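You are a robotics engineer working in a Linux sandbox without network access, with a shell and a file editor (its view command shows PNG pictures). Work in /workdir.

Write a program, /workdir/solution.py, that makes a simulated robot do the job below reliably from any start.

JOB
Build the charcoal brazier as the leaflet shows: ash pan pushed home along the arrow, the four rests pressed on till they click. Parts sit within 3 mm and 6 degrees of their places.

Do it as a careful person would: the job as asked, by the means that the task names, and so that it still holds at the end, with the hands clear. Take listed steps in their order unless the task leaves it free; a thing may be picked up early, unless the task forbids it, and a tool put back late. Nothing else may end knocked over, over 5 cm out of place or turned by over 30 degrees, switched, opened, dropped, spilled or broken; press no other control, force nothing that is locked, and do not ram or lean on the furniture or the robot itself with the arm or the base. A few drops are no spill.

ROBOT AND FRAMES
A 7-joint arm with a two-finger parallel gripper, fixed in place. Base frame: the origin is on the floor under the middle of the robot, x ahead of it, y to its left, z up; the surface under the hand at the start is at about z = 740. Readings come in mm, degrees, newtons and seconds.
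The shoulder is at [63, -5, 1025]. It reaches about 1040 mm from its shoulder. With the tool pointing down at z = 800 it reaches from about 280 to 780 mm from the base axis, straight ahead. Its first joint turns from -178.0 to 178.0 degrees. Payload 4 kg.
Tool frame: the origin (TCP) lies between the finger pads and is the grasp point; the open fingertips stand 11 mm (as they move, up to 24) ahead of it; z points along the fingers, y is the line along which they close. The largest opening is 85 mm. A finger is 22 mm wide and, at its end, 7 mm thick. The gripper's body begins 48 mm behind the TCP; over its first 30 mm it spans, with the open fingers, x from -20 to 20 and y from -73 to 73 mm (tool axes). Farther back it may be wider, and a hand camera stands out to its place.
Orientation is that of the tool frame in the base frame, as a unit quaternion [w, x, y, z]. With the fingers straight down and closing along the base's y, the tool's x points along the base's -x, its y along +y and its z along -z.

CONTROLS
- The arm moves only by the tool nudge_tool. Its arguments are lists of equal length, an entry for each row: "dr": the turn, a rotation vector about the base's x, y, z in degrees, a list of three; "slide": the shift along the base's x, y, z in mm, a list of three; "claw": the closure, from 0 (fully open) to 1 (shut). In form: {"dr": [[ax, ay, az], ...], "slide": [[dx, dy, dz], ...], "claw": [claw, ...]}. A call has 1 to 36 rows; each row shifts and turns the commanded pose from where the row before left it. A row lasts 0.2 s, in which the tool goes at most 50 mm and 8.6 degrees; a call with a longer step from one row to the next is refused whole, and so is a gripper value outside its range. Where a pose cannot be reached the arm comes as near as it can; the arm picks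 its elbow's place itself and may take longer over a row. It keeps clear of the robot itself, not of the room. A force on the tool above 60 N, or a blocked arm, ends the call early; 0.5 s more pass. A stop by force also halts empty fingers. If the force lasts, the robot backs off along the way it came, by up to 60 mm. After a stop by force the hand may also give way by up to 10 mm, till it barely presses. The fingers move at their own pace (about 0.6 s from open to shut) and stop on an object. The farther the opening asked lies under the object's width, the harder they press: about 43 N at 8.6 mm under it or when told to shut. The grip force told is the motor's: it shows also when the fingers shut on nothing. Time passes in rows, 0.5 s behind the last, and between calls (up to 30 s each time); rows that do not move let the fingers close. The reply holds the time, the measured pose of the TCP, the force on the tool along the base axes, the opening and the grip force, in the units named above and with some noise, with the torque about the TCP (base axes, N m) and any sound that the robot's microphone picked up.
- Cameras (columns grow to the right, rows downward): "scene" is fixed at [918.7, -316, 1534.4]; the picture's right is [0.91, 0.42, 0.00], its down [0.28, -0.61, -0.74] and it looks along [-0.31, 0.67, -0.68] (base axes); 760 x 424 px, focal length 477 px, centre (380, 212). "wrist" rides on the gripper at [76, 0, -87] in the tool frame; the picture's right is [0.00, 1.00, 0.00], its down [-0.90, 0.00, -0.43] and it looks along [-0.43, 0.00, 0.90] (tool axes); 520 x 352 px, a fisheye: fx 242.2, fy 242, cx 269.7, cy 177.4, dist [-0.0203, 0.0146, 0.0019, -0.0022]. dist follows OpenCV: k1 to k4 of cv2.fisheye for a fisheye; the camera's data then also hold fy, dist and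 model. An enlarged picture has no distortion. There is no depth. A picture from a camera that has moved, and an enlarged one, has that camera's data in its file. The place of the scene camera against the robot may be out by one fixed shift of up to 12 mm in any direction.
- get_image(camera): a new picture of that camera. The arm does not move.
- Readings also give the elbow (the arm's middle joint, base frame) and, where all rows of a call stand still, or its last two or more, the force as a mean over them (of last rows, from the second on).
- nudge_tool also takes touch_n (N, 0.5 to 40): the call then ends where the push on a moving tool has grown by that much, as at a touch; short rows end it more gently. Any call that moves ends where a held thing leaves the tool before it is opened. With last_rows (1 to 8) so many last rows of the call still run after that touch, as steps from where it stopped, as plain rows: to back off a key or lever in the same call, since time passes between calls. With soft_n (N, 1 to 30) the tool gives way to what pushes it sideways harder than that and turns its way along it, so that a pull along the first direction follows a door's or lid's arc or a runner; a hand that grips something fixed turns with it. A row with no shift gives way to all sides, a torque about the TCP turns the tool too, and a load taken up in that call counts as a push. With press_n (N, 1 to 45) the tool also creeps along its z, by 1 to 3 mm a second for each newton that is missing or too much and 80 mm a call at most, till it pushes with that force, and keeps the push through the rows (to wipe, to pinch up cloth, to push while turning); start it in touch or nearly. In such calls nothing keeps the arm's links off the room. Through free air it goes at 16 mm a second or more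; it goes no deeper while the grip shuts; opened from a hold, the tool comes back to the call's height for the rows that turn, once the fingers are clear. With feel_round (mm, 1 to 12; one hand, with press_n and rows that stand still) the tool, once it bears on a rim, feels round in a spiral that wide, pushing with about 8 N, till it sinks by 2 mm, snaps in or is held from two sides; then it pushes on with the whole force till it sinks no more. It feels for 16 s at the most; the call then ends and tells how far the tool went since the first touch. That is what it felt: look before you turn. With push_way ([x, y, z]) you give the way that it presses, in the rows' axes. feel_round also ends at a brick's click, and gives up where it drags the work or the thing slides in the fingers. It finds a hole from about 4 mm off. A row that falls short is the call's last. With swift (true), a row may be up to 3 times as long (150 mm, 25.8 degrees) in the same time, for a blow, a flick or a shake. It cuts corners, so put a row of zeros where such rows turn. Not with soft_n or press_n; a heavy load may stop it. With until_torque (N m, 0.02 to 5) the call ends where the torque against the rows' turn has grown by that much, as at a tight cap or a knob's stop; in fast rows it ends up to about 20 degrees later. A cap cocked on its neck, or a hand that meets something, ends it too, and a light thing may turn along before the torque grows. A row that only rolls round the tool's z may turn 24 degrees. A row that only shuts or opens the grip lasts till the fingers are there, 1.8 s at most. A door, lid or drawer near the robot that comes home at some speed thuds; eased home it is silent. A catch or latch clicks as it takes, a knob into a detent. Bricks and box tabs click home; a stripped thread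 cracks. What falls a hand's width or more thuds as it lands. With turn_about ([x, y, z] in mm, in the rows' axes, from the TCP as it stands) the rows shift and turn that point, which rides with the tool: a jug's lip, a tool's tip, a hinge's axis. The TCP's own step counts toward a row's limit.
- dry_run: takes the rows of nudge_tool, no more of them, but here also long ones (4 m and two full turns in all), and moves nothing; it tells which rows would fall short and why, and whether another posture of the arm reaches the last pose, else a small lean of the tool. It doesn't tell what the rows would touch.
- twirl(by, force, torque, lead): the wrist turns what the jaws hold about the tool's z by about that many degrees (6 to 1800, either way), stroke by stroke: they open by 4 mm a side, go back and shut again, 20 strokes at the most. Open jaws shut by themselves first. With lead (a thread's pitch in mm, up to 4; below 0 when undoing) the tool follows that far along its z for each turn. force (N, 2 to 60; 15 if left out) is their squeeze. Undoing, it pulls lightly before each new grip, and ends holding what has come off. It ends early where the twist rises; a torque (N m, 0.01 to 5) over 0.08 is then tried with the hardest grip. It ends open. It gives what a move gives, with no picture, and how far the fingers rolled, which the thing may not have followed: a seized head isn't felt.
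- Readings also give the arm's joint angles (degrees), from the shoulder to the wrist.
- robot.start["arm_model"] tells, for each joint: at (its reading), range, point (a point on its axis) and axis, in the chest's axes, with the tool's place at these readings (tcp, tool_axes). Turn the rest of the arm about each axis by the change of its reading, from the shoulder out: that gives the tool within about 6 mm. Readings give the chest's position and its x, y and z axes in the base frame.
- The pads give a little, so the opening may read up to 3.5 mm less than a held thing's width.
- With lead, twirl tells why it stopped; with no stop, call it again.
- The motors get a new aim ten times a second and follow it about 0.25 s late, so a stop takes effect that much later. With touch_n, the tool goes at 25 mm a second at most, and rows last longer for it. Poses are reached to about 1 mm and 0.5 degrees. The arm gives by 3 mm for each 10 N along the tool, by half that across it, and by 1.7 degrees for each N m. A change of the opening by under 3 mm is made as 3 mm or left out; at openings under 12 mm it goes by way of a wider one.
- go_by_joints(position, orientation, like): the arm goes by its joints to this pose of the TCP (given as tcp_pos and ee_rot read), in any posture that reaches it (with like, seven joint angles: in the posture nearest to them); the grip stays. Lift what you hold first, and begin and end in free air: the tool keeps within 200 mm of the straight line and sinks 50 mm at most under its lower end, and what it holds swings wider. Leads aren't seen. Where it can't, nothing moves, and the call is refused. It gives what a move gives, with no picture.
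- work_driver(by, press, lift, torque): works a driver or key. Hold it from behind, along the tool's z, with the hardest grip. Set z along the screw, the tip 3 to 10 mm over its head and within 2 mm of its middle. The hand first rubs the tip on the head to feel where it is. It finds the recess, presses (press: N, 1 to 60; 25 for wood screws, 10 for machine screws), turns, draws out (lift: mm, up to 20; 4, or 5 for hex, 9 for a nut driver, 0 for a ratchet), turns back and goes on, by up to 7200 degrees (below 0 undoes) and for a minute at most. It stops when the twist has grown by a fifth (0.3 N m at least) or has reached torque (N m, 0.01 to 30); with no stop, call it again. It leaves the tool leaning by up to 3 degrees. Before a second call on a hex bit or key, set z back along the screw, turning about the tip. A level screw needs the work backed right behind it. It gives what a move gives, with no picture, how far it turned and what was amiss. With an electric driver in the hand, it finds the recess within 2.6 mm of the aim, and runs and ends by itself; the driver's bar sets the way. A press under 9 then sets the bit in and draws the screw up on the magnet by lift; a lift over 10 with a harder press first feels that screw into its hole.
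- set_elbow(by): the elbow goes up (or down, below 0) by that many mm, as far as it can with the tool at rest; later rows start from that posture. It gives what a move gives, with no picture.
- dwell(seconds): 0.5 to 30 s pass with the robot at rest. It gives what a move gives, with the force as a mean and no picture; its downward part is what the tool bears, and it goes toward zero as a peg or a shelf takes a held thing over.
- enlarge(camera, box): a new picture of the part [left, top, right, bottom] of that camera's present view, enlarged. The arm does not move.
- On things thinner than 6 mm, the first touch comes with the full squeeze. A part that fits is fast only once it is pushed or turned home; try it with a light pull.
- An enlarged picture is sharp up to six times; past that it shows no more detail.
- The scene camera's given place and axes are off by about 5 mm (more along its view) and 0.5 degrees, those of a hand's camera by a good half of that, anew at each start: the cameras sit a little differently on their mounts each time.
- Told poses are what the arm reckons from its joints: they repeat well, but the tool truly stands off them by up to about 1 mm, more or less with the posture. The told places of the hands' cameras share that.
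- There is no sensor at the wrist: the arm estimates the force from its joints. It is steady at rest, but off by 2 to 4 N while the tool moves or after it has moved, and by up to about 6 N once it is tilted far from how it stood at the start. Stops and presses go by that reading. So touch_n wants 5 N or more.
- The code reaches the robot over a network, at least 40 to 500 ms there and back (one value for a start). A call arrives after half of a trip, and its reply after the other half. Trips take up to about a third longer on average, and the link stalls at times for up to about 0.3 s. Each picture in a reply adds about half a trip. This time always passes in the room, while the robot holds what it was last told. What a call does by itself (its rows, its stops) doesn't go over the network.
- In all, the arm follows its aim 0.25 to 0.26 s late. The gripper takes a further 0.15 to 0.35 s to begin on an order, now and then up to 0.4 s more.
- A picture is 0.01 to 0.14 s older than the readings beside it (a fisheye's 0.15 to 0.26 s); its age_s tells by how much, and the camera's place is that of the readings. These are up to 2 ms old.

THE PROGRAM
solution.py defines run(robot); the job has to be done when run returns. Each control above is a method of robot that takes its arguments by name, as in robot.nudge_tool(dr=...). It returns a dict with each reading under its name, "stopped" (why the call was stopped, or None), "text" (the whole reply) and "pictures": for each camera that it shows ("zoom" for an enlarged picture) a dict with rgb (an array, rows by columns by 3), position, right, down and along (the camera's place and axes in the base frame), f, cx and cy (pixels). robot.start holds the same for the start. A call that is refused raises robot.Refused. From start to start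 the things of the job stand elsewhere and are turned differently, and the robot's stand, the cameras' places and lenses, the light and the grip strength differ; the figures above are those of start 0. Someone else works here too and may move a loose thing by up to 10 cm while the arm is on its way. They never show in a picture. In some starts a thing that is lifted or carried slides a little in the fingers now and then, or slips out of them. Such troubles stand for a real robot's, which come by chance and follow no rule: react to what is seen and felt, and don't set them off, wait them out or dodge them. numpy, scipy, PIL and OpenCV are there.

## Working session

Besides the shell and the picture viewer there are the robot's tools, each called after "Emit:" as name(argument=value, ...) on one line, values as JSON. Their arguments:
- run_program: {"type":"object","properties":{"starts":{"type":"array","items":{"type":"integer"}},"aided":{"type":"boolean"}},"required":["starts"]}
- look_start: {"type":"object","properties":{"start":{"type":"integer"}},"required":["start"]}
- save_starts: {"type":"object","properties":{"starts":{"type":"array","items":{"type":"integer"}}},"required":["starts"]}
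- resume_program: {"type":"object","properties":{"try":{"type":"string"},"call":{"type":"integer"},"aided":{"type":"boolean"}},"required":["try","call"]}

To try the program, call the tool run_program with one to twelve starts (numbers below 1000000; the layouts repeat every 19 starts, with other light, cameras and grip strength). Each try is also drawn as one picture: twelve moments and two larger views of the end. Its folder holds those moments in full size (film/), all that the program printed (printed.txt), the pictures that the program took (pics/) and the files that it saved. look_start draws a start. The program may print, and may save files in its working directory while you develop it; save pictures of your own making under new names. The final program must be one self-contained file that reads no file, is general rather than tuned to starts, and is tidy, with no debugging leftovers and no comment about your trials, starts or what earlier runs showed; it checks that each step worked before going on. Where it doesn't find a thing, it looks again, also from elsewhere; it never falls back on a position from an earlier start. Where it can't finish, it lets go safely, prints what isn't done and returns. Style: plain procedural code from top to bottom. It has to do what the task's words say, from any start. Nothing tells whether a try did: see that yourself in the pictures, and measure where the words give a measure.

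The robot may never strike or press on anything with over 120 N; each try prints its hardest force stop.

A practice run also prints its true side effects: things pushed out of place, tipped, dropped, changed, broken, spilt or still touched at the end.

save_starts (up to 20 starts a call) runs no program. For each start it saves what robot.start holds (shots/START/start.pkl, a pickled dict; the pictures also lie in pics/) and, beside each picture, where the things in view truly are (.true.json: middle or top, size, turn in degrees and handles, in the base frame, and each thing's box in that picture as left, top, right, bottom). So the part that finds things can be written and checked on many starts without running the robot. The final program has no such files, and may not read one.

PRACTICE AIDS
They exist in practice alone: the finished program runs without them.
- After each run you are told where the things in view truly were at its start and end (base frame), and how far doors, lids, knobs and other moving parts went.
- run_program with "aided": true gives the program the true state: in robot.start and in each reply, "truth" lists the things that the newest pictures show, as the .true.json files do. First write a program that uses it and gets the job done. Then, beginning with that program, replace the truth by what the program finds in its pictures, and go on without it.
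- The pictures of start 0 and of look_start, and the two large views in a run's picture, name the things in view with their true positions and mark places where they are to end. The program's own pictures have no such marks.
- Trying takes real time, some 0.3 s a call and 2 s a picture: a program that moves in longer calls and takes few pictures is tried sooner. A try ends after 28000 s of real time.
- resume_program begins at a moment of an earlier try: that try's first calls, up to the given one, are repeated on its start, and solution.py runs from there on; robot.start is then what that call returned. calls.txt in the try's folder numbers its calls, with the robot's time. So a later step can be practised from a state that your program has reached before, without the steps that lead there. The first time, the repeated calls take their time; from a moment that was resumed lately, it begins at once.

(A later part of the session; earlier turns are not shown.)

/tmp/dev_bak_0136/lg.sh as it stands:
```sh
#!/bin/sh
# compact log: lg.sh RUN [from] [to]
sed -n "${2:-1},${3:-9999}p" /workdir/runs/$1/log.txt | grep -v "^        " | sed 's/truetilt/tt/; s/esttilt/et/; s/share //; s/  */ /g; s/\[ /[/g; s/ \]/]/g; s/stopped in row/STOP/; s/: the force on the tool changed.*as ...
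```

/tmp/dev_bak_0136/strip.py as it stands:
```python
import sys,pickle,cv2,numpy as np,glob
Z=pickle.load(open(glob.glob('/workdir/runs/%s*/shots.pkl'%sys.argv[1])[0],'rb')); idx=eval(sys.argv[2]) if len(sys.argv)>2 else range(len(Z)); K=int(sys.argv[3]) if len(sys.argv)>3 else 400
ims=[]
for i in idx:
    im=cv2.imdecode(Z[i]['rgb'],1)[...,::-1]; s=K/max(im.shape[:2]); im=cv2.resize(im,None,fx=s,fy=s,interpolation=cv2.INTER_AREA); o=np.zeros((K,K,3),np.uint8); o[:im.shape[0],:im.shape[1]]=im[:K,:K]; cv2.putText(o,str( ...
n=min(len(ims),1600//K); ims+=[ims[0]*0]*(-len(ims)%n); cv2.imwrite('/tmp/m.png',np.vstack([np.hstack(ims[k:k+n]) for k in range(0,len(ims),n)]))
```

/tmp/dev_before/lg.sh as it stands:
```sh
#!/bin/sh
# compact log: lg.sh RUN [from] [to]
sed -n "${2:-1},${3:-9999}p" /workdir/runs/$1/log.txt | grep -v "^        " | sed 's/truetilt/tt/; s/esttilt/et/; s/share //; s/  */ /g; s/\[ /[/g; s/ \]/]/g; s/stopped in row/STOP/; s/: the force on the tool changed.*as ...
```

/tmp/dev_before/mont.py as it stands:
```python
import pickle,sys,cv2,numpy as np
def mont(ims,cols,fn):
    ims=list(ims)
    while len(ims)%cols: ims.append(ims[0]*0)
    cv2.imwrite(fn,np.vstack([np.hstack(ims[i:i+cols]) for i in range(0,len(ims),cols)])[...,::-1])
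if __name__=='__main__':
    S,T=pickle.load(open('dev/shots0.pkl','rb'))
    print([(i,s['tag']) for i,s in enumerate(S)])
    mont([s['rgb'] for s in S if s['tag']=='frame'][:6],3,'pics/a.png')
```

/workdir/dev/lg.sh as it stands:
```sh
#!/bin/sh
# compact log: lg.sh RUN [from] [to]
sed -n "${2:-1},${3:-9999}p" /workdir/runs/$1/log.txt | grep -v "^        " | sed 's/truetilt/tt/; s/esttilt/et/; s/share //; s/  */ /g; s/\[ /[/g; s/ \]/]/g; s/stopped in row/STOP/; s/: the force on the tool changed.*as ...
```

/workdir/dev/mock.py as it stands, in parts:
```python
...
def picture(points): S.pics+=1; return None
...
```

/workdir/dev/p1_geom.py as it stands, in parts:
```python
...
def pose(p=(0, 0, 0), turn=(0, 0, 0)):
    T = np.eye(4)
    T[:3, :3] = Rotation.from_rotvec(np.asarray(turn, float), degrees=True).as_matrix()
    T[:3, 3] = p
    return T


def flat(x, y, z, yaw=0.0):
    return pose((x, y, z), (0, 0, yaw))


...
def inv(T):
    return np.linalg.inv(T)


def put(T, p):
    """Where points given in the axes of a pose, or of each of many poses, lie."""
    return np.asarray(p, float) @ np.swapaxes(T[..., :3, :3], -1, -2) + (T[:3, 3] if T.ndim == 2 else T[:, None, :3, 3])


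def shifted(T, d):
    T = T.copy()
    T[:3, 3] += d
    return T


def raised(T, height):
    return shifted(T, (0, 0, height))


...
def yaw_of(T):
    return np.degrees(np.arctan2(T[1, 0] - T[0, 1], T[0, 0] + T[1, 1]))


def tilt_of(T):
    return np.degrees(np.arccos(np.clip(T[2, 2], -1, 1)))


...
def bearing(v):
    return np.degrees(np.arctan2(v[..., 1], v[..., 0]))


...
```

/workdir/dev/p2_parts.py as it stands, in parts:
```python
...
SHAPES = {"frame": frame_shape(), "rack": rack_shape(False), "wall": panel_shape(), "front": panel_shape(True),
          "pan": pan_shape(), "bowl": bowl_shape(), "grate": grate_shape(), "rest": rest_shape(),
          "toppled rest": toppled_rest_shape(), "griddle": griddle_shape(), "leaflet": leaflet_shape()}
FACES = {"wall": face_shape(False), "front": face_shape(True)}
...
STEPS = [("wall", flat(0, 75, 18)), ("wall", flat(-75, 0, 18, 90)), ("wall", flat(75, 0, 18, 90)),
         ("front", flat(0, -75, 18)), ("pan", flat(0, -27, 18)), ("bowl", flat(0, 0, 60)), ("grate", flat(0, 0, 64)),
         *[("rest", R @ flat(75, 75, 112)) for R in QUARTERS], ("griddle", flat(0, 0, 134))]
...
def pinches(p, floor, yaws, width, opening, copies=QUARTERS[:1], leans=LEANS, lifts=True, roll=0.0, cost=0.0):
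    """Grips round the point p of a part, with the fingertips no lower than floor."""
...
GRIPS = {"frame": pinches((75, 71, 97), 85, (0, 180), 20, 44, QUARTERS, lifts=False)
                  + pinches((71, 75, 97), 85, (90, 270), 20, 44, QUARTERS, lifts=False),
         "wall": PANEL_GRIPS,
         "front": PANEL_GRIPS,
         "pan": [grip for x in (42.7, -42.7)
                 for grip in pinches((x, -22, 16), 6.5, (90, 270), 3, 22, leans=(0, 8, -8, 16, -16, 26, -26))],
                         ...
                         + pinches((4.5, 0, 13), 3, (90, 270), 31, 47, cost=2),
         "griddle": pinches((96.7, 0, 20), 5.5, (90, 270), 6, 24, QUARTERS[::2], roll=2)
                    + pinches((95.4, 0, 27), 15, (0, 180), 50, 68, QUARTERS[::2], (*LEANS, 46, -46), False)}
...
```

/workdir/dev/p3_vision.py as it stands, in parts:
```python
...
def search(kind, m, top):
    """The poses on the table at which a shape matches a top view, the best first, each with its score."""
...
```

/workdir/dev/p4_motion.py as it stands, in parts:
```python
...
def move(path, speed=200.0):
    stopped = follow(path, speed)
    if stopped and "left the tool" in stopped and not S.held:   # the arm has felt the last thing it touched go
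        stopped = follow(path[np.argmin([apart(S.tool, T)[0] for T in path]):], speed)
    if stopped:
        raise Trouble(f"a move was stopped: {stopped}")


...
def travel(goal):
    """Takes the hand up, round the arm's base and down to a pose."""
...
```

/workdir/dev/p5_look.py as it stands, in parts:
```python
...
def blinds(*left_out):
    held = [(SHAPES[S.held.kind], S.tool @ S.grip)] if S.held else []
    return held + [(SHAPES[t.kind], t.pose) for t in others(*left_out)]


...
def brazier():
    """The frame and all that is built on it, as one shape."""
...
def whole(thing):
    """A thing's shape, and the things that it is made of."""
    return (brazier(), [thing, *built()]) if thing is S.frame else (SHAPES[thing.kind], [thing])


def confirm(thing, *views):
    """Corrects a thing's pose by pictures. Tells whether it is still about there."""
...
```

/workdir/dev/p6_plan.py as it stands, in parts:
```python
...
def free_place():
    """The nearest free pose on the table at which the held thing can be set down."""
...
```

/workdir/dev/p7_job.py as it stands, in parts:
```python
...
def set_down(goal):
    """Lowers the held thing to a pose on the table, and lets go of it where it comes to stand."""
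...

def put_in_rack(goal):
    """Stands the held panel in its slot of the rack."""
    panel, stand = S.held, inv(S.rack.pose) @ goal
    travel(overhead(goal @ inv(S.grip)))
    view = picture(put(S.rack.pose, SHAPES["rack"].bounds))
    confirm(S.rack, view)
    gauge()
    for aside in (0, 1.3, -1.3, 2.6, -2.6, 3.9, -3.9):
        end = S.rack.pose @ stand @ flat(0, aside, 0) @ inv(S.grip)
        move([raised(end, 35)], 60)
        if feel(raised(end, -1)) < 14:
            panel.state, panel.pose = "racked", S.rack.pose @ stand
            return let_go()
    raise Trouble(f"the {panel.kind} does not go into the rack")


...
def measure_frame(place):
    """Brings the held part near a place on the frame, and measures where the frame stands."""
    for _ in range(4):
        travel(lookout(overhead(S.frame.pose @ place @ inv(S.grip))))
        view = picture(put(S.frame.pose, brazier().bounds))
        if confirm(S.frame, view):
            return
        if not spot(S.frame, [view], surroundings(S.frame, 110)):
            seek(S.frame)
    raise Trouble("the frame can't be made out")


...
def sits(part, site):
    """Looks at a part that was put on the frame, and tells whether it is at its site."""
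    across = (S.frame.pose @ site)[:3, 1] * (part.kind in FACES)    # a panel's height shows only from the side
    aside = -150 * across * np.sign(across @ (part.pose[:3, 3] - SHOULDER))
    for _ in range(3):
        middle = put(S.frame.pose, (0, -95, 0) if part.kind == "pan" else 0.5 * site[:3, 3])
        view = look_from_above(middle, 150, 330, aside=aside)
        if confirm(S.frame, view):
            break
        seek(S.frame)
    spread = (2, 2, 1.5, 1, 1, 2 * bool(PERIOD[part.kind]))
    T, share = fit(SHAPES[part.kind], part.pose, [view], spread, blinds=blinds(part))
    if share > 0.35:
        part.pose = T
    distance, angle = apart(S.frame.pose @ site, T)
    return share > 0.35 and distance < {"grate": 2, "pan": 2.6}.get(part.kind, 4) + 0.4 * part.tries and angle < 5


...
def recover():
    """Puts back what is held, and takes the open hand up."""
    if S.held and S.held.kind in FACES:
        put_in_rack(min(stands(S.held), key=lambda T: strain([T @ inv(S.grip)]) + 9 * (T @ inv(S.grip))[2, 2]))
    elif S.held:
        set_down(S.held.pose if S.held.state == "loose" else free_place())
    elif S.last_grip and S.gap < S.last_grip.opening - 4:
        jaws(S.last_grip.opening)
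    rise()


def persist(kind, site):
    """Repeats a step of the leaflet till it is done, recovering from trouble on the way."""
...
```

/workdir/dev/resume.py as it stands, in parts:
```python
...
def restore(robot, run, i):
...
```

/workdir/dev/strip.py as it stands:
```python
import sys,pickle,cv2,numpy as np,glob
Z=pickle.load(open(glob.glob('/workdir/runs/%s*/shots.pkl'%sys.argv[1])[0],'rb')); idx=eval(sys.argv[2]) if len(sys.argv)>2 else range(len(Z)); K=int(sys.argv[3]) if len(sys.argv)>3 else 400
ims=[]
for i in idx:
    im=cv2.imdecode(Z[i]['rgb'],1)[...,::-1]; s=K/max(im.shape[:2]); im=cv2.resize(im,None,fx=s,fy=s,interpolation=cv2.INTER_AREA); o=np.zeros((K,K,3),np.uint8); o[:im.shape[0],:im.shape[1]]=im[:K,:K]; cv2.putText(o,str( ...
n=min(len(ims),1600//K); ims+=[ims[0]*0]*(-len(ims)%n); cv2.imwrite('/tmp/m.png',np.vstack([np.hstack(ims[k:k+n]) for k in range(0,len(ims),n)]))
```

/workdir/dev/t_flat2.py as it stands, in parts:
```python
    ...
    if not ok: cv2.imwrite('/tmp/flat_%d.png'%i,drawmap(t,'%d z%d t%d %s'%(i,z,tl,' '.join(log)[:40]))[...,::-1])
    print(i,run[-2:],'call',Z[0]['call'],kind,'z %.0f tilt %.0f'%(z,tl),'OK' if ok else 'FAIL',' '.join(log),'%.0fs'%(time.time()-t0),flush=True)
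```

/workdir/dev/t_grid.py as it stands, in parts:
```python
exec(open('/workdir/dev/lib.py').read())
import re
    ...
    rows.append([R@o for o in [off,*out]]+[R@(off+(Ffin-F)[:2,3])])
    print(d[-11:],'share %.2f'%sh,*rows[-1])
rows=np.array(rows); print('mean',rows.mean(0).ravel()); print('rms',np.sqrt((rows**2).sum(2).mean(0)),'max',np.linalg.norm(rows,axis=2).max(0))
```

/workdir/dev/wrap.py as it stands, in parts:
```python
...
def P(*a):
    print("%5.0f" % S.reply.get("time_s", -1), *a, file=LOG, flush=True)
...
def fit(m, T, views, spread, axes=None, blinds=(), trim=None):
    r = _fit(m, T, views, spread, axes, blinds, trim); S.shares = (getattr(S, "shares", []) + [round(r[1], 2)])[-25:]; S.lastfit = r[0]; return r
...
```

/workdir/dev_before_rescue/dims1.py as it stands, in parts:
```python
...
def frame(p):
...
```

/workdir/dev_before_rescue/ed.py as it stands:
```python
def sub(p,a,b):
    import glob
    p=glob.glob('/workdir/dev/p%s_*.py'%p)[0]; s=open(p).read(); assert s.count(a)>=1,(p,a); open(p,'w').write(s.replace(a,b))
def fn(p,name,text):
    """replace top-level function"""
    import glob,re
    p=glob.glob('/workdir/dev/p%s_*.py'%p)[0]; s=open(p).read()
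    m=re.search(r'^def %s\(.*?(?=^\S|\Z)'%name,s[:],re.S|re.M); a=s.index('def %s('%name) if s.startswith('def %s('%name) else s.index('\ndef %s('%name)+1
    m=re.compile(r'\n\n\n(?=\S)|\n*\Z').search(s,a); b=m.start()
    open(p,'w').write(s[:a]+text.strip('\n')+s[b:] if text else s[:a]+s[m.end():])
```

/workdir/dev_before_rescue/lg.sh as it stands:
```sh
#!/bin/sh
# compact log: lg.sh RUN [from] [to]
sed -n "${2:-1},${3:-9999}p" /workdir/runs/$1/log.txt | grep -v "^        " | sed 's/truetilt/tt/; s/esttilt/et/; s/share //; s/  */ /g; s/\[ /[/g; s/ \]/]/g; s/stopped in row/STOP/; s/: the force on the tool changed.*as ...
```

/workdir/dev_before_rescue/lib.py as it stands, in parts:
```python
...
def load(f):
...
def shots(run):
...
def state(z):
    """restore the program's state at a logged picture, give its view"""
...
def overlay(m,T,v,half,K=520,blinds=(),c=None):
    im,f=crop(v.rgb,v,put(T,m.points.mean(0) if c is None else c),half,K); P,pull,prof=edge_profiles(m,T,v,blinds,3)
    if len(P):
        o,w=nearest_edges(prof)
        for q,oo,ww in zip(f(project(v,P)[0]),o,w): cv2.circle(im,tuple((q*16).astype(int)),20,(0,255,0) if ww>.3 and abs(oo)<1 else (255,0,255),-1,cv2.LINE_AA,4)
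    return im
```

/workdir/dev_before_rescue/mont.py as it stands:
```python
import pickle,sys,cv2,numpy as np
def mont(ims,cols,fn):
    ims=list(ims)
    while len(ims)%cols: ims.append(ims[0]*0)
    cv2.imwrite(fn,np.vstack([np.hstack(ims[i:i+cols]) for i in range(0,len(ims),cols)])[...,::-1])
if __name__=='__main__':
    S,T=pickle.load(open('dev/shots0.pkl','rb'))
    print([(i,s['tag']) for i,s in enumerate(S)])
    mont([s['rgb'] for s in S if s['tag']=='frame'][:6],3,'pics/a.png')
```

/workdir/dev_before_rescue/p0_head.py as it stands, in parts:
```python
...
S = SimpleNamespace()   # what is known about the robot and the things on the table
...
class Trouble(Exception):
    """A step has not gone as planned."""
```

View /tmp/m.png

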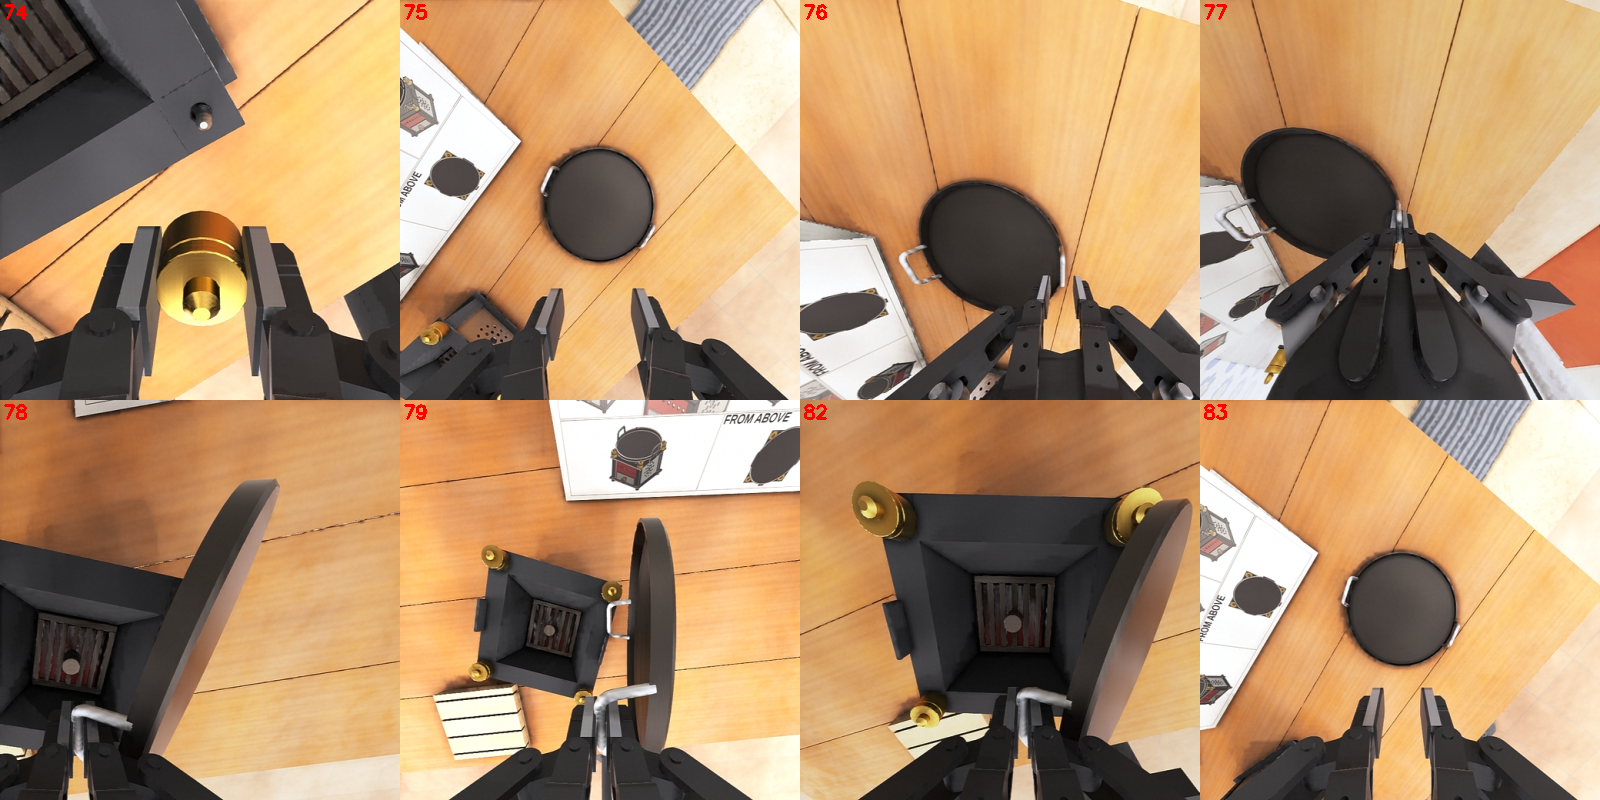

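```bash
cd /workdir; export OMP_NUM_THREADS=1; python - <<'E'
exec(open('/workdir/dev/lib.py').read())
Z=shots('059_start119')
for i in range(74,len(Z)):
    z=Z[i]; F=[T for k,s,T,_ in z['things'] if k=='frame'][0]
    print(i,z['call'],'frame',F[:2,3],'%.1f'%yaw_of(F),'tool',z['tool'][:3,3],'yaw %.0f'%bearing(z['tool'][:3,0]),'tilt %.0f'%(180-tilt_of(z['tool'])),z['held'],'gap',z['gap'])
for i in (78,79,80,82):
    v=state(Z[i]); T=S.tool@S.grip; m=SHAPES['griddle']
    side=np.sign((inv(T)@S.tool)[0,3]); bar=T@pose((97.3*side,0,36.3))
    res=[]
    for a in range(0,100,8):
        for dz in (0,10,20,30):
            G=shifted(bar@pose(turn=(0,-a*side,0))@inv(bar)@T,(0,0,-dz))
            res.append((*fit(m,G,[v],(4,2,4,3,4,3)),a,dz))
    G,sh,a,dz=max(res,key=lambda r:r[1]); print(i,'share %.2f'%sh,a,dz,'tilt %.0f'%tilt_of(G),'lowest',put(G,m.skin)[:,2].min(),'bar in tool',put(inv(S.tool)@G,(97.3*side,0,36.3)),'was',put(S.grip,(97.3*side,0,36.3)))
E
sed -n 385,394p runs/059_start119/calls.txt; cat runs/059_start119/printed.txt
```

```text
74 368 frame [665.65  13.88] -100.7 tool [555.4 -26.3 926.2] yaw -41 tilt 0 rest gap 25.6
75 377 frame [665.65  13.88] -100.7 tool [ 611.8 -318.9 1022.7] yaw -50 tilt 10 None gap 44.4
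76 382 frame [665.65  13.88] -100.7 tool [ 554.  -385.5  819.3] yaw -79 tilt 2 None gap 24.4
77 388 frame [665.65  13.88] -100.7 tool [ 553.8 -385.4  799.5] yaw -79 tilt 2 griddle gap 5.2
78 393 frame [665.65  13.88] -100.7 tool [648.3  85.8 932.9] yaw -11 tilt 1 griddle gap 5.6
79 397 frame [665.65  13.88] -100.7 tool [ 605.9   21.1 1061.9] yaw -6 tilt 10 griddle gap 5.6
80 400 frame [650.14  94.55] -111.4 tool [614.1  91.4 927.6] yaw -21 tilt 1 griddle gap 5.6
81 403 frame [651.09  93.22] -110.4 tool [615.7  92.6 928. ] yaw -20 tilt 2 griddle gap 5.6
82 406 frame [650.89  93.15] -110.3 tool [616.9  93.3 928.7] yaw -20 tilt 1 griddle gap 5.6
83 415 frame [651.04  93.29] -110.6 tool [ 616.8 -317.  1021.5] yaw -56 tilt 10 None gap 24.0
84 420 frame [651.04  93.29] -110.6 tool [ 553.9 -383.1  820.1] yaw -79 tilt 2 None gap 24.0
85 426 frame [651.04  93.29] -110.6 tool [ 552.7 -383.4  800.2] yaw -79 tilt 2 griddle gap 5.2
86 430 frame [651.04  93.29] -110.6 tool [617.5  91.5 928.3] yaw -20 tilt 2 griddle gap 5.2
87 433 frame [651.04  93.29] -110.6 tool [ 591.3   99.9 1062.2] yaw -5 tilt 10 griddle gap 5.2
88 436 frame [649.77  94.25] -111.4 tool [614.2  93.7 928.7] yaw -21 tilt 2 griddle gap 5.2
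89 439 frame [650.38  94.55] -112.1 tool [614.4   4.4 929.1] yaw -22 tilt 2 griddle gap 5.2
90 446 frame [650.38  94.55] -112.1 tool [589.5  93.2 971.3] yaw 1 tilt 10 None gap 24.0
78 share 0.62 0 10 tilt 4 lowest 882.3527422341356 bar in tool [ 3.46 -0.07  1.42] was [ 0.12  0.04 -7.2 ]
79 share 0.58 88 10 tilt 94 lowest 862.6138483758506 bar in tool [ 1.6  -0.    2.28] was [ 0.12  0.04 -7.2 ]
80 share 0.47 72 0 tilt 73 lowest 736.6640413009382 bar in tool [-0.54 -0.3  -7.43] was [ 0.12  0.04 -7.2 ]
82 share 0.39 8 0 tilt 4 lowest 875.3077821497006 bar in tool [ 2.49 -0.08  4.64] was [ 0.12  0.04 -7.2 ]
385 660.6 s nudge_tool
386 662.3 s nudge_tool
387 663.5 s dwell
388 663.8 s enlarge
389 666.5 s nudge_tool
390 669.9 s nudge_tool
391 671.0 s nudge_tool
392 672.2 s dwell
393 672.5 s enlarge
394 675.7 s nudge_tool
Trying again: the frame can't be made out
The brazier is built.
```

```bash
cd /workdir; python - <<'E'
import re,glob,numpy as np
np.set_printoptions(precision=1,suppress=True,linewidth=200)
n={}
for d in sorted(glob.glob('/workdir/runs/0[2-5]*_start*')):
    try: L=open(d+'/log.txt').read().split('\n')
    except: continue
    k=None;last=None
    for l in L:
        m=re.search(r'grasp (toppled rest|\w+) True',l)
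        if m: k=m.group(1); last=None; n[k]=n.get(k,0)+1
        m=re.search(r'gauge .*moved \[([^]]*)\]',l)
        if m and k in('griddle','bowl','pan'):
            v=np.array(m.group(1).split(),float); t=re.search(r'TRUEoff (\[.*\])',l)
            if np.linalg.norm(v[:3])>3 and last is None: print(d[14:],k,v,t and t.group(1)); last=1
        if '!!' in l and k in('griddle','bowl','pan'): print(d[14:],k,l.strip()[:90])
print(n)
E
```

```text
022_start42 pan [-1.   0.2  2.9 -0.7  2.8 -0.1] [ 0.2 -0.8  4.9]
022_start50 bowl [-4.1  1.2  5.6  3.7 -0.1  0.7] [-5.1 -2.4  9.9]
022_start50 griddle 712 !! line_up #455 the griddle has slid too far in the fingers
022_start50 griddle 720 !! set_down #458 something is under the griddle
022_start50 griddle 727 !! set_down #462 something is under the griddle
022_start50 griddle 734 !! set_down #466 something is under the griddle
022_start50 griddle 741 !! set_down #470 something is under the griddle
022_start50 griddle 748 !! set_down #474 something is under the griddle
022_start50 griddle 755 !! set_down #478 something is under the griddle
022_start50 griddle 762 !! set_down #482 something is under the griddle
022_start50 griddle 768 !! set_down #486 something is under the griddle
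022_start50 griddle 775 !! set_down #490 something is under the griddle
022_start50 griddle 782 !! set_down #494 something is under the griddle
023_start50 bowl 449 !! move #281 the bowl has left the fingers
023_start51 pan 292 !! grasp #207 the fingers have not closed on the bowl
023_start51 bowl 316 !! move #226 the bowl has left the fingers
023_start51 bowl 348 !! seek #249 the bowl is not to be found
023_start51 bowl 386 !! seek #273 the bowl is not to be found
023_start51 bowl 425 !! seek #297 the bowl is not to be found
023_start51 bowl 464 !! seek #321 the bowl is not to be found
023_start51 bowl 502 !! seek #345 the bowl is not to be found
023_start51 bowl 541 !! seek #369 the bowl is not to be found
023_start51 bowl 580 !! seek #393 the bowl is not to be found
023_start51 bowl 619 !! seek #417 the bowl is not to be found
029_start57 bowl [-2.7 -0.9  5.2 -3.5 -0.  -0.9] [-2.6  2.1 10.1]
029_start57 griddle 475 !! move #308 the griddle has left the fingers
029_start58 pan 293 !! move #185 the pan has left the fingers
029_start60 griddle 522 !! move #325 the griddle has left the fingers
029_start62 pan 252 !! move #141 the pan has left the fingers
029_start62 bowl 324 !! move #186 the bowl has left the fingers
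029_start63 pan 374 !! move #183 the pan has left the fingers
029_start64 pan 264 !! move #163 the pan has left the fingers
029_start64 bowl 301 !! move #190 the bowl has left the fingers
029_start65 griddle 795 !! move #441 the griddle has left the fingers
029_start66 pan 231 !! move #152 the pan has left the fingers
029_start66 bowl 272 !! move #179 the bowl has left the fingers
029_start68 pan 331 !! move #212 the pan has left the fingers
035_start66 bowl 412 !! shift #102 the fingers have not closed on the front
035_start66 bowl 488 !! shift #135 the fingers have not closed on the front
035_start66 bowl 547 !! plan_rerack #158 the front lies where the fingers can't get hold of it
035_start66 bowl 547 !! plan_rerack #158 the front lies where the fingers can't get hold of it
035_start66 bowl 547 !! plan_rerack #158 the front lies where the fingers can't get hold of it
035_start66 bowl 547 !! plan_rerack #158 the front lies where the fingers can't get hold of it
035_start66 bowl 547 !! plan_rerack #158 the front lies where the fingers can't get hold of it
035_start66 bowl 547 !! plan_rerack #158 the front lies where the fingers can't get hold of it
035_start66 bowl 547 !! plan_rerack #158 the front lies where the fingers can't get hold of it
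035_start66 bowl 547 !! plan_rerack #158 the front lies where the fingers can't get hold of it
041_start51 bowl 398 !! line_up #51 the bowl has slid too far in the fingers
044_start73 pan 325 !! move #166 the pan has left the fingers
044_start74 pan [ 1.6  0.6  2.6  0.  -0.2 -0.3] [-0.9  0.5 -0.6]
051_start85 pan 587 !! move #268 the pan has left the fingers
051_start85 bowl 733 !! move #348 the bowl has left the fingers
051_start85 bowl 783 !! plan_elsewhere #371 there is no better place for the bowl
051_start85 bowl 836 !! plan_elsewhere #392 there is no better place for the bowl
051_start85 bowl 886 !! plan_elsewhere #413 there is no better place for the bowl
051_start85 bowl 936 !! plan_elsewhere #434 there is no better place for the bowl
052_start106 griddle [-1.2 -0.7 -2.7 -0.4  0.1  1. ] None
052_start107 bowl 450 !! move #260 the bowl has left the fingers
054_start115 bowl [-1.9  1.   2.3  2.  -0.4  0.2] None
054_start115 griddle 850 !! move #482 the griddle has left the fingers
059_start119 griddle 693 !! line_up #406 the frame can't be made out
059_start121 bowl 395 !! line_up #211 the bowl has slid too far in the fingers
059_start122 bowl 340 !! install #217 the bowl has slid too far in the fingers
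{'griddle': 64, 'frame': 53, 'wall': 215, 'front': 63, 'pan': 78, 'bowl': 83, 'grate': 75, 'rest': 253, 'toppled rest': 16}
```

```bash
cd /workdir; cat dev/ed.py; cat dev/exp11.py; cat dev/resume.py; cat dev/mkx.sh; rm -rf dev/bak2; mkdir dev/bak2; cp dev/p[0-9]_*.py dev/bak2/
```

```text
def sub(p,a,b):
    import glob
    p=glob.glob('/workdir/dev/p%s_*.py'%p)[0]; s=open(p).read(); assert s.count(a)>=1,(p,a); open(p,'w').write(s.replace(a,b))
def fn(p,name,text):
    """replace top-level function"""
    import glob,re
    p=glob.glob('/workdir/dev/p%s_*.py'%p)[0]; s=open(p).read()
    m=re.search(r'^def %s\(.*?(?=^\S|\Z)'%name,s[:],re.S|re.M); a=s.index('def %s('%name) if s.startswith('def %s('%name) else s.index('\ndef %s('%name)+1
    m=re.compile(r'\n\n\n(?=\S)|\n*\Z').search(s,a); b=m.start()
    open(p,'w').write(s[:a]+text.strip('\n')+s[b:] if text else s[:a]+s[m.end():])

def experiment(robot):
    """go on from a logged picture of any run: RUN, picture index, kind that was lost"""
    restore(robot, RUN, PIC)
    z = pickle.load(open(glob.glob('/workdir/runs/%s/shots.pkl' % RUN)[0], 'rb'))[PIC]
    if z['held']:
        t = min((u for u in S.things if u.kind == z['held'] and u.state != 'built'), key=lambda u: np.linalg.norm((u.pose - z['tool'] @ z['grip'])[:2, 3]))
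        t.lost, t.upset = S.tool @ z['grip'], True
    todo = [(k, s) for k, s in STEPS if not any(b.kind == k and np.linalg.norm(b.site[:3, 3] - s[:3, 3]) < 5 for b in built())]
    for kind, site in todo[:COUNT]: persist(kind, site)
    print("DONE")
RUN, PIC, COUNT = "054_start114", 34, 1

# ---- resume helper: state from a logged picture
import glob
def restore(robot, run, i):
    z = pickle.load(open(glob.glob('/workdir/runs/%s/shots.pkl' % run)[0], 'rb'))[i]
    S.robot, S.last_grip, S.clicked = robot, None, False
    S.things, S.frame, S.rack, S.held = [], None, None, None
    note(robot.dwell(seconds=0.5)); S.claw = 1 - S.gap / 85
    S.lens = robot.get_image(camera="wrist")["pictures"]["wrist"]
    S.mount = z['mount']
    for k, st, T, site in z['things']:
        t = add_thing(k, T, st); t.site = site; t.upset = st == 'astray'
        if k == 'frame': S.frame = t
        if k == 'rack': S.rack = t
    R = S.rack.pose; S.edge = R @ flat(0, 0, 0, 180 * (put(inv(R), SHOULDER)[1] > 0)) @ flat(0, -114, 0); S.table = table_area()
def run(robot):
    S.reply = robot.start
    try:
        experiment(Spy(robot))
    except Exception:
        traceback.print_exc(); traceback.print_exc(file=LOG)
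    finally:
        P("END"); pickle.dump(SHOTS, open("shots.pkl", "wb"))
#!/bin/sh
cd /workdir; cat dev/p[0-9]_*.py dev/wrap.py dev/resume.py dev/$1.py > solution.py
```

```bash
cd /workdir; python - <<'E'
exec(open('dev/ed.py').read())
sub(2,'pinches((96.7, 0, 20), 5.5, (90, 270)','pinches((96.7, 0, 20), 4, (90, 270)')
fn(7,'gauge','''
def measure_grip(view=None):
    """Measures how the held part sits in the fingers. Tells whether it is still about where it was taken."""
    m, T = SHAPES[S.held.kind], S.tool @ S.taken
    view = view or picture(put(T, m.bounds))
    pitch = 0.15 if S.held.kind in FACES else 1     # a panel is seen edge on, so its pitch and height hardly show
    slight, far = (1.5, 0.7, 1.5, 1, 2 * pitch, 1), (5, 1, 6, 3, 9 * pitch ** 2, 3)
    results = [fit(m, T, [view], spread, axes=S.tool) for spread in (slight, far)]
    slid = results[1][1] > results[0][1] + 0.1
    T, share = results[slid]
    if share < (0.35 if pitch < 1 else 0.5):
        return False
    S.grip = inv(S.tool) @ T
    S.taken = S.grip if slid else S.taken
    return True


def gauge(view=None):
    if not measure_grip(view):
        raise Trouble(f"the {S.held.kind} has slid too far in the fingers")
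''')
sub(7,'''def put_in_rack(goal):''','''def swing_down(goal):
    """Stands the griddle, which hangs from its handle, on its far edge, and lowers it round that edge towards a pose."""
    end, side = goal @ inv(S.taken), np.sign(inv(S.taken)[0, 3])
    hinge = goal @ flat(-99 * side, 0, 0)
    swings = [hinge @ pose(turn=(0, -a * side, 0)) @ inv(hinge) for a in range(75, 0, -15)]
    way = [shifted(end, (T @ end - end)[:3, 3]) for T in swings]
    S.grip = inv(way[0]) @ swings[0] @ goal
    travel(raised(way[0], 20))
    S.grip = S.taken
    move(way, 50)


def put_in_rack(goal):''')
sub(7,'''        view = picture(put(S.frame.pose, brazier().bounds))
''','''        if S.held.kind == "griddle":    # it swings down if it slides
            gauge()
        view = picture(put(S.frame.pose, brazier().bounds))
''')
sub(7,'''        set_down(S.held.pose if S.held.state == "loose" else free_place())
''','''        goal = S.held.pose if S.held.state == "loose" else free_place()
        if S.held.kind == "griddle" and not measure_grip():
            swing_down(goal)
        set_down(goal)
''')
sub(7,'{"grate": 2, "pan": 2.6}','{"grate": 2, "pan": 2.6, "griddle": 2.6}')
E
cat > dev/exp12.py <<'E'

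def experiment(robot):
    """hanging griddle at the lookout; afterwards one forced redo"""
    restore(robot, RUN, PIC)
    z = pickle.load(open(glob.glob('/workdir/runs/%s/shots.pkl' % RUN)[0], 'rb'))[PIC]
    S.held = next(t for t in S.things if t.kind == "griddle"); S.grip = S.taken = S.first = z['grip']; S.width = S.gap; S.claw = 1.0
    S.last_grip = GRIPS["griddle"][0]
    _s = sits
    def sits2(part, site):
        r = _s(part, site); return r and part.tries > 0
    globals()["sits"] = sits2
    _m = move
    def move2(path, speed=200.0):
        if speed == 50:
            for T in path:
                _m([T], speed); P("arc", S.tool[:3, 3], np.array(S.reply["contact_force"]), np.array(S.reply["ft_torque"]), S.gap); picture(put(S.tool @ S.grip, SHAPES["griddle"].bounds))
        else: _m(path, speed)
    globals()["move"] = move2
    try: gauge()
    except Trouble as e: P("trouble", e); recover()
    persist(*STEPS[-1]); recover()
    print("DONE")
RUN, PIC = "059_start119", 78
E
dev/mkx.sh exp12
```

```text
(no output)
```

Emit:
resume_program(try="059_start119", call=392, aided=true)

```text
start 119: the program ran to its end; ended at 865 s after 117 calls; force stops 0; side effects: none; picture: runs/060_start119/film.png
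truly, at the start (base frame, mm): brazier frame middle [665.0, 15.0, 803.0], turned -101.0 degrees; brazier front middle [413.0, 280.0, 793.0], turned -90.0 degrees; brazier wall middle [453.0, 280.0, 793.0], turned -90.0 degrees; brazier wall middle [497.0, 280.0, 793.0], turned -90.0 degrees; brazier wall middle [537.0, 280.0, 793.0], turned -90.0 degrees; ash pan middle [459.0, -98.0, 757.0], turned -15.0 degrees; fire bowl middle [839.0, 336.0, 775.0], turned -178.0 degrees; fire grate middle [469.0, -302.0, 756.0], turned -87.0 degrees; round griddle middle [650.0, -367.0, 760.0], turned -169.0 degrees; griddle rest middle [427.0, 446.0, 755.0], turned 102.0 degrees; griddle rest middle [495.0, 474.0, 755.0], turned 152.0 degrees; griddle rest middle [633.0, 197.0, 755.0], turned -49.0 degrees; griddle rest middle [408.0, -434.0, 755.0], turned 88.0 degrees
truly, at the end (base frame, mm): brazier frame middle [652.0, 96.0, 803.0], turned -110.0 degrees; brazier front middle [581.0, 121.0, 803.0], turned -110.0 degrees; brazier wall middle [677.0, 166.0, 803.0], turned 160.0 degrees; ash pan middle [626.0, 107.0, 775.0], turned -110.0 degrees; fire bowl middle [653.0, 97.0, 836.0], turned 70.0 degrees; round griddle middle [652.0, 94.0, 894.0], turned -111.0 degrees; griddle rest middle [607.0, 192.0, 868.0], turned 81.0 degrees; griddle rest middle [748.0, 141.0, 868.0], turned 132.0 degrees; griddle rest middle [696.0, 0.0, 868.0], turned -70.0 degrees; griddle rest middle [555.0, 51.0, 868.0], turned 66.0 degrees; charcoal brazier leaflet middle [932.0, -164.0, 873.0], turned -94.0 degrees
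DONE
```

```bash
cd /workdir; dev/lg.sh 060_start119 | cut -c1-170; python dev/strip.py 060_start119 "range(8)"
```

```text
 675 gauge pic0 [0.43, 0.42] moved [0. 0. -0. 0. 0. 0.] err [12.5 168.5 58.6] yaw -20.1 tt 126 et 1.1 TRUEoff [18.7 168.4 57.3]
 675 trouble the griddle has slid too far in the fingers
 675 recover #4
 683 #9 REACH [-27.8, 68.4, 33.4, 2.0, -34.0, 109.2, -50.2] , approached as far as the arm can: row 9 (row 9: joint 4 at its end (1 is at the shoulder); short by 17.0 mm 
 686 #10 REACH [-28.0, 68.8, 33.4, 1.2, -34.2, 109.2, -50.5] , approached as far as the arm can: row 1 (row 1: joint 4 at its end (1 is at the shoulder); short by 7.0 mm 
 687 arc [674.4 -326.4 969.2] [-0.7 1. -2.3] [-0.1 -0.1 -0.1] 5.6
 691 arc [671.7 -363.8 942.5] [-4.4 -0.2 20.3] [-0.2 0. -0.2] 5.6
 695 arc [634.9 -369.2 881.5] [-1. 0.8 0.7] [-0.1 -0.1 -0.] 5.6
 699 arc [594.4 -377.9 863.2] [0.9 0.3 -1.5] [0. 0. -0.] 5.6
 703 arc [568.6 -382.6 819.] [0.5 1.2 0.1] [-0.1 0.1 -0.1] 5.6
 704 set_down #24
 706 #26 rows 7 tcp [554.6 -386.2 783.1] F [-1.4 1.4 3.] gap 5.6 touch 13.0 STOP 7 touch much a 
 708 feel short 15.4
 713 install ======== griddle #29
 713 find_fallen #29 pic7
 747 settle griddle loose pic12 0.8 at [650.1 -368.5 759.6] err [0.1 -0.5 -0.4] yaw -0.1 tt 0 et 0.0
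 764 confirm griddle True pic13 [0.73] err [-0.8 0. -0.4] yaw -0.3 tt 0 et 0.0
 764 find_fallen griddle loose err [-0.8 0. -0.4] yaw -0.3 tt 0 et 0.0
 766 confirm griddle True pic14 [0.75] err [-0.4 -0. -0.4] yaw 0.2 tt 0 et 0.0
 777 spot griddle True pic15 [0.8, 0.81] err [0.1 -0.3 -0.4] yaw 0.0 tt 0 et 0.0
 778 #60 rows 8 tcp [554.7 -386.7 768.] F [0.1 -0.2 3.1] gap 24.0 touch 13.0 
 781 feel short 0.0
 782 grasp griddle True gap 5.2 lean 0 j1-az 12 j2.. [60 27 65 -28 60 -23] F 32
 785 gauge pic16 [0.82, 0.81] moved [-0.6 0.1 -0.1 0.8 0. 0.4] err [-0.8 -0.4 -0.1] yaw -0.3 tt 1 et 0.9 TRUEoff [-0.3 -0.9 -1.5]
 785 line_up #64
 792 gauge pic17 [0.84, 0.83] moved [-0.3 -0.1 0. 0.8 0. 0.2] err [-0.3 -0.3 -0.9] yaw 0.4 tt 0 et 0.1 TRUEoff [0.3 -0.6 -2.2]
 794 confirm frame False pic18 [0.09] err [13.7 -82.1 -2.] yaw 9.3 tt 0 et 0.0
 794 spot frame False pic18 [0.09] err [13.7 -82.1 -2.] yaw 9.3 tt 0 et 0.0
 794 seek #70
 799 spot frame False pic19 [0.06] err [13.7 -82.1 -2.] yaw 9.3 tt 0 et 0.0
 806 spot frame True pic20 [0.58, 0.2, 0.11] err [0.8 -1.8 -2.] yaw 0.7 tt 0 et 0.0
 814 gauge pic21 [0.83, 0.83] moved [-0.6 0. -0.1 0.8 0.1 0.3] err [0.3 -1. -0.1] yaw -0.4 tt 1 et 0.3 TRUEoff [-0.6 -1. -1.5]
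 815 confirm frame True pic22 [0.47] err [1.2 -2.8 -2.] yaw -0.8 tt 0 et 0.0
 818 gauge pic23 [0.83, 0.82] moved [-0.6 -0.1 0.3 0.9 0.1 0.4] err [0.1 -0. -0.2] yaw 0.1 tt 0 et 0.1 TRUEoff [-0. -0.2 -1.4]
 820 #86 rows 6 tcp [619. 2.3 902.4] F [-3.9 2.9 5.2] gap 5.2 touch 13.0 
 822 feel short 3.4
 830 confirm frame True pic24 [0.85] err [0. -0.6 -2.] yaw 0.0 tt 0 et 0.0
 830 sits True pic24 [0.9] off [1.4 1.1 0.2 0.2 -0.4 -0.3] | err [0.5 -0.2 -0.2] yaw -0.3 tt 0 et 0.5
 830 install ======== griddle #91
 835 confirm griddle True pic25 [0.86] err [0.3 -0.2 -0.4] yaw -0.1 tt 0 et 0.3
 837 #98 rows 9 tcp [619.2 3.2 902.1] F [0.1 1.1 2.2] gap 24.0 touch 13.0 
 839 feel short -0.4
 841 grasp griddle True gap 5.2 lean 0 j1-az 12 j2.. [42 23 75 -17 67 -8] F 32
 843 gauge pic26 [0.79, 0.79] moved [-0.2 -0.1 0. 0.9 0.3 0.2] err [0.2 -0. -1.] yaw -0.4 tt 0 et 0.4 TRUEoff [0. -0.3 -2.5]
 843 line_up #102
 847 gauge pic27 [0.81, 0.79] moved [-0. -0. -0.2 0.8 0.4 0.1] err [0.2 -0.4 -0.9] yaw 0.2 tt 1 et 0.3 TRUEoff [-0.1 -0.5 -2.4]
 849 confirm frame True pic28 [0.49] err [1.2 -2.8 -2.] yaw -0.9 tt 0 et 0.0
 853 gauge pic29 [0.8, 0.81] moved [-0.2 -0.1 0. 0.8 0.4 0.2] err [0.4 -0.7 -0.4] yaw 0.0 tt 0 et 0.2 TRUEoff [-0.3 -0.8 -1.8]
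 855 #112 rows 6 tcp [618.5 2.9 902.2] F [0.1 1.4 3.6] gap 5.2 touch 13.0 
 857 feel short 3.2
 865 confirm frame True pic30 [0.81] err [-0.1 -0.6 -2.] yaw 0.1 tt 0 et 0.0
 865 sits True pic30 [0.9] off [1.5 1.1 0.3 0.2 -0.5 -0.9] | err [0.4 -0.1 -0.] yaw 0.2 tt 0 et 0.5
 865 recover #117
 865 END
```

View /tmp/m.png

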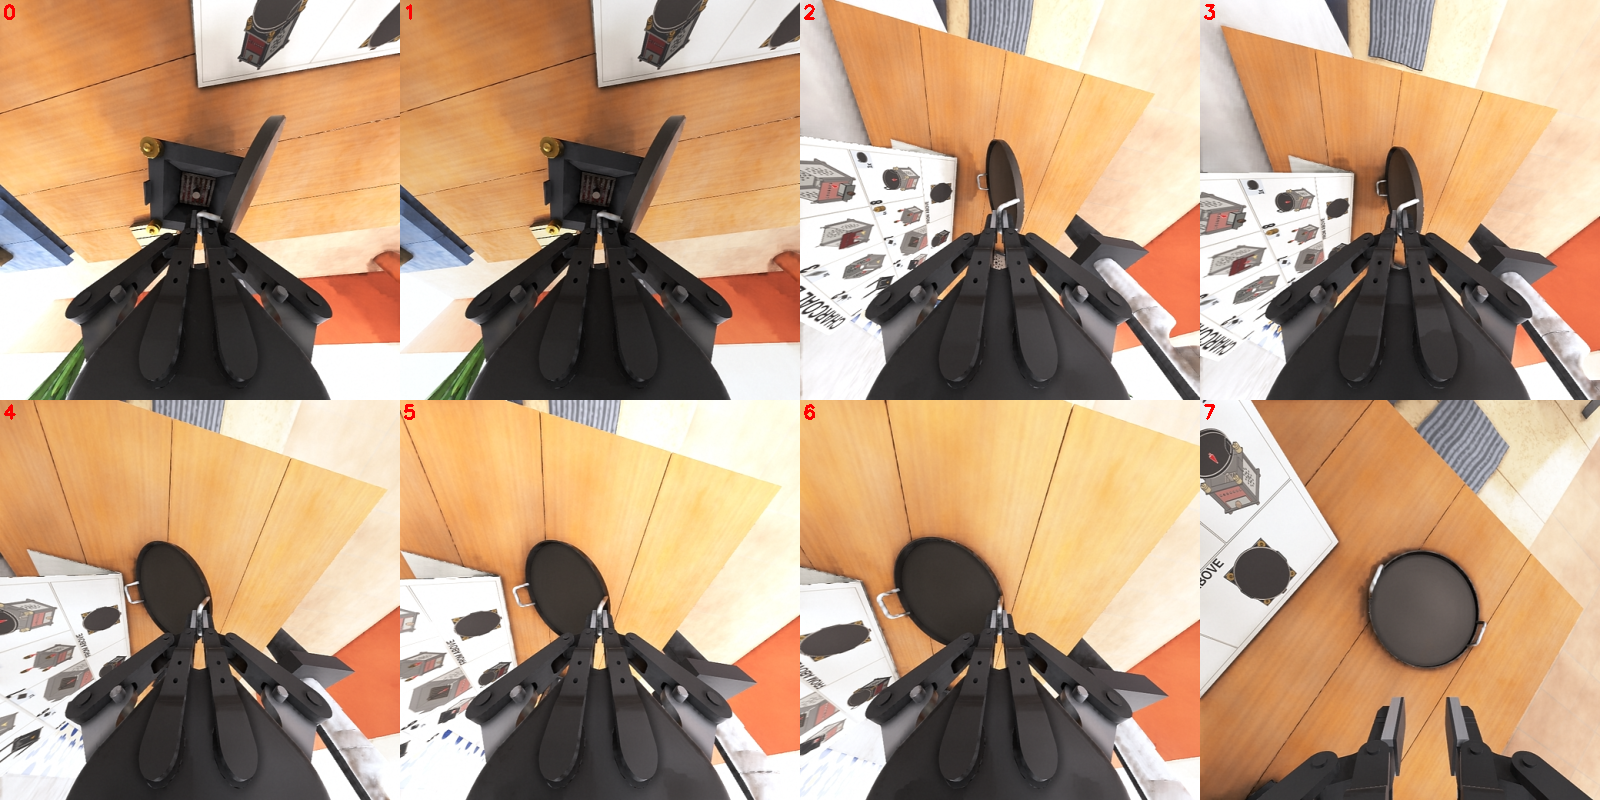

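```bash
cd /workdir; export OMP_NUM_THREADS=1; python - <<'E'
exec(open('/workdir/dev/lib.py').read())
Z=shots('060_start119'); ims=[]
v=state(Z[30]); confirm(S.frame,v); F=S.frame.pose.copy()
for i in (28,29):
    v=state(Z[i]); m,mem=whole(S.frame)
    for start in (S.frame.pose,F):
        for sp in ((3,3,0,0,0,2),(1,1,0,0,0,.5),(3,3,2,0,0,2)):
            T,sh=fit(m,start,[v],sp,blinds=blinds(*mem)); print(i,(start-F)[:3,3],sp,'->',(T-F)[:3,3],'%.1f %.2f'%(yaw_of(T)-yaw_of(F),sh))
    ims.append(overlay(m,F,v,125,780,blinds(*mem),(0,0,110)))
cv2.imwrite('/tmp/m.png',np.hstack(ims)[...,::-1])
import re
D={}
for d in sorted(glob.glob('/workdir/runs/0[45][2459]_start*')):
    for l in open(d+'/log.txt'):
        m=re.search(r'grasp (toppled rest|\w+) True',l)
        if m: k=m.group(1)
        m=re.search(r'gauge pic\d+ share \[([^]]*)\]',l)
        if m and m.group(1): D.setdefault(k,[]).append(max(map(float,m.group(1).split(',')[-2:])))
for k,v in D.items(): print(k,len(v),np.sort(v)[:10],np.median(v))
E
```

```text
28 [ 0.14 -0.04 -0.  ] (3, 3, 0, 0, 0, 2) -> [ 1.33 -2.21 -0.  ] -0.9 0.49
28 [ 0.14 -0.04 -0.  ] (1, 1, 0, 0, 0, 0.5) -> [ 0.38 -1.55 -0.  ] -0.2 0.44
28 [ 0.14 -0.04 -0.  ] (3, 3, 2, 0, 0, 2) -> [ 1.06 -1.68 -3.22] -0.7 0.56
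28 [0. 0. 0.] (3, 3, 0, 0, 0, 2) -> [ 1.31 -2.19 -0.  ] -0.9 0.49
28 [0. 0. 0.] (1, 1, 0, 0, 0, 0.5) -> [ 0.37 -1.56 -0.  ] -0.2 0.44
28 [0. 0. 0.] (3, 3, 2, 0, 0, 2) -> [ 1.08 -1.65 -3.15] -0.7 0.56
29 [ 1.33 -2.21 -0.  ] (3, 3, 0, 0, 0, 2) -> [ 0.85  0.42 -0.  ] -0.6 0.87
29 [ 1.33 -2.21 -0.  ] (1, 1, 0, 0, 0, 0.5) -> [1.05 0.31 0.  ] -0.7 0.87
29 [ 1.33 -2.21 -0.  ] (3, 3, 2, 0, 0, 2) -> [0.94 0.3  1.41] -0.7 0.88
29 [0. 0. 0.] (3, 3, 0, 0, 0, 2) -> [0.76 0.4  0.  ] -0.5 0.87
29 [0. 0. 0.] (1, 1, 0, 0, 0, 0.5) -> [0.28 0.28 0.  ] -0.3 0.86
29 [0. 0. 0.] (3, 3, 2, 0, 0, 2) -> [0.84 0.3  1.31] -0.6 0.88
wall 246 [0.63 0.69 0.69 0.72 0.74 0.74 0.75 0.77 0.78 0.78] 0.95
front 83 [0.55 0.57 0.6  0.64 0.65 0.67 0.68 0.7  0.7  0.72] 0.86
grate 143 [0.49 0.58 0.63 0.63 0.64 0.65 0.66 0.66 0.66 0.67] 0.77
pan 125 [0.6  0.64 0.65 0.66 0.66 0.69 0.69 0.69 0.69 0.71] 0.91
bowl 82 [0.32 0.34 0.61 0.61 0.66 0.66 0.68 0.68 0.69 0.7 ] 0.78
rest 327 [0.69 0.7  0.7  0.7  0.7  0.71 0.71 0.71 0.71 0.71] 0.83
griddle 83 [0.64 0.66 0.67 0.68 0.68 0.69 0.69 0.7  0.7  0.7 ] 0.77
toppled rest 13 [0.72 0.73 0.74 0.75 0.76 0.78 0.78 0.79 0.81 0.81] 0.78
```

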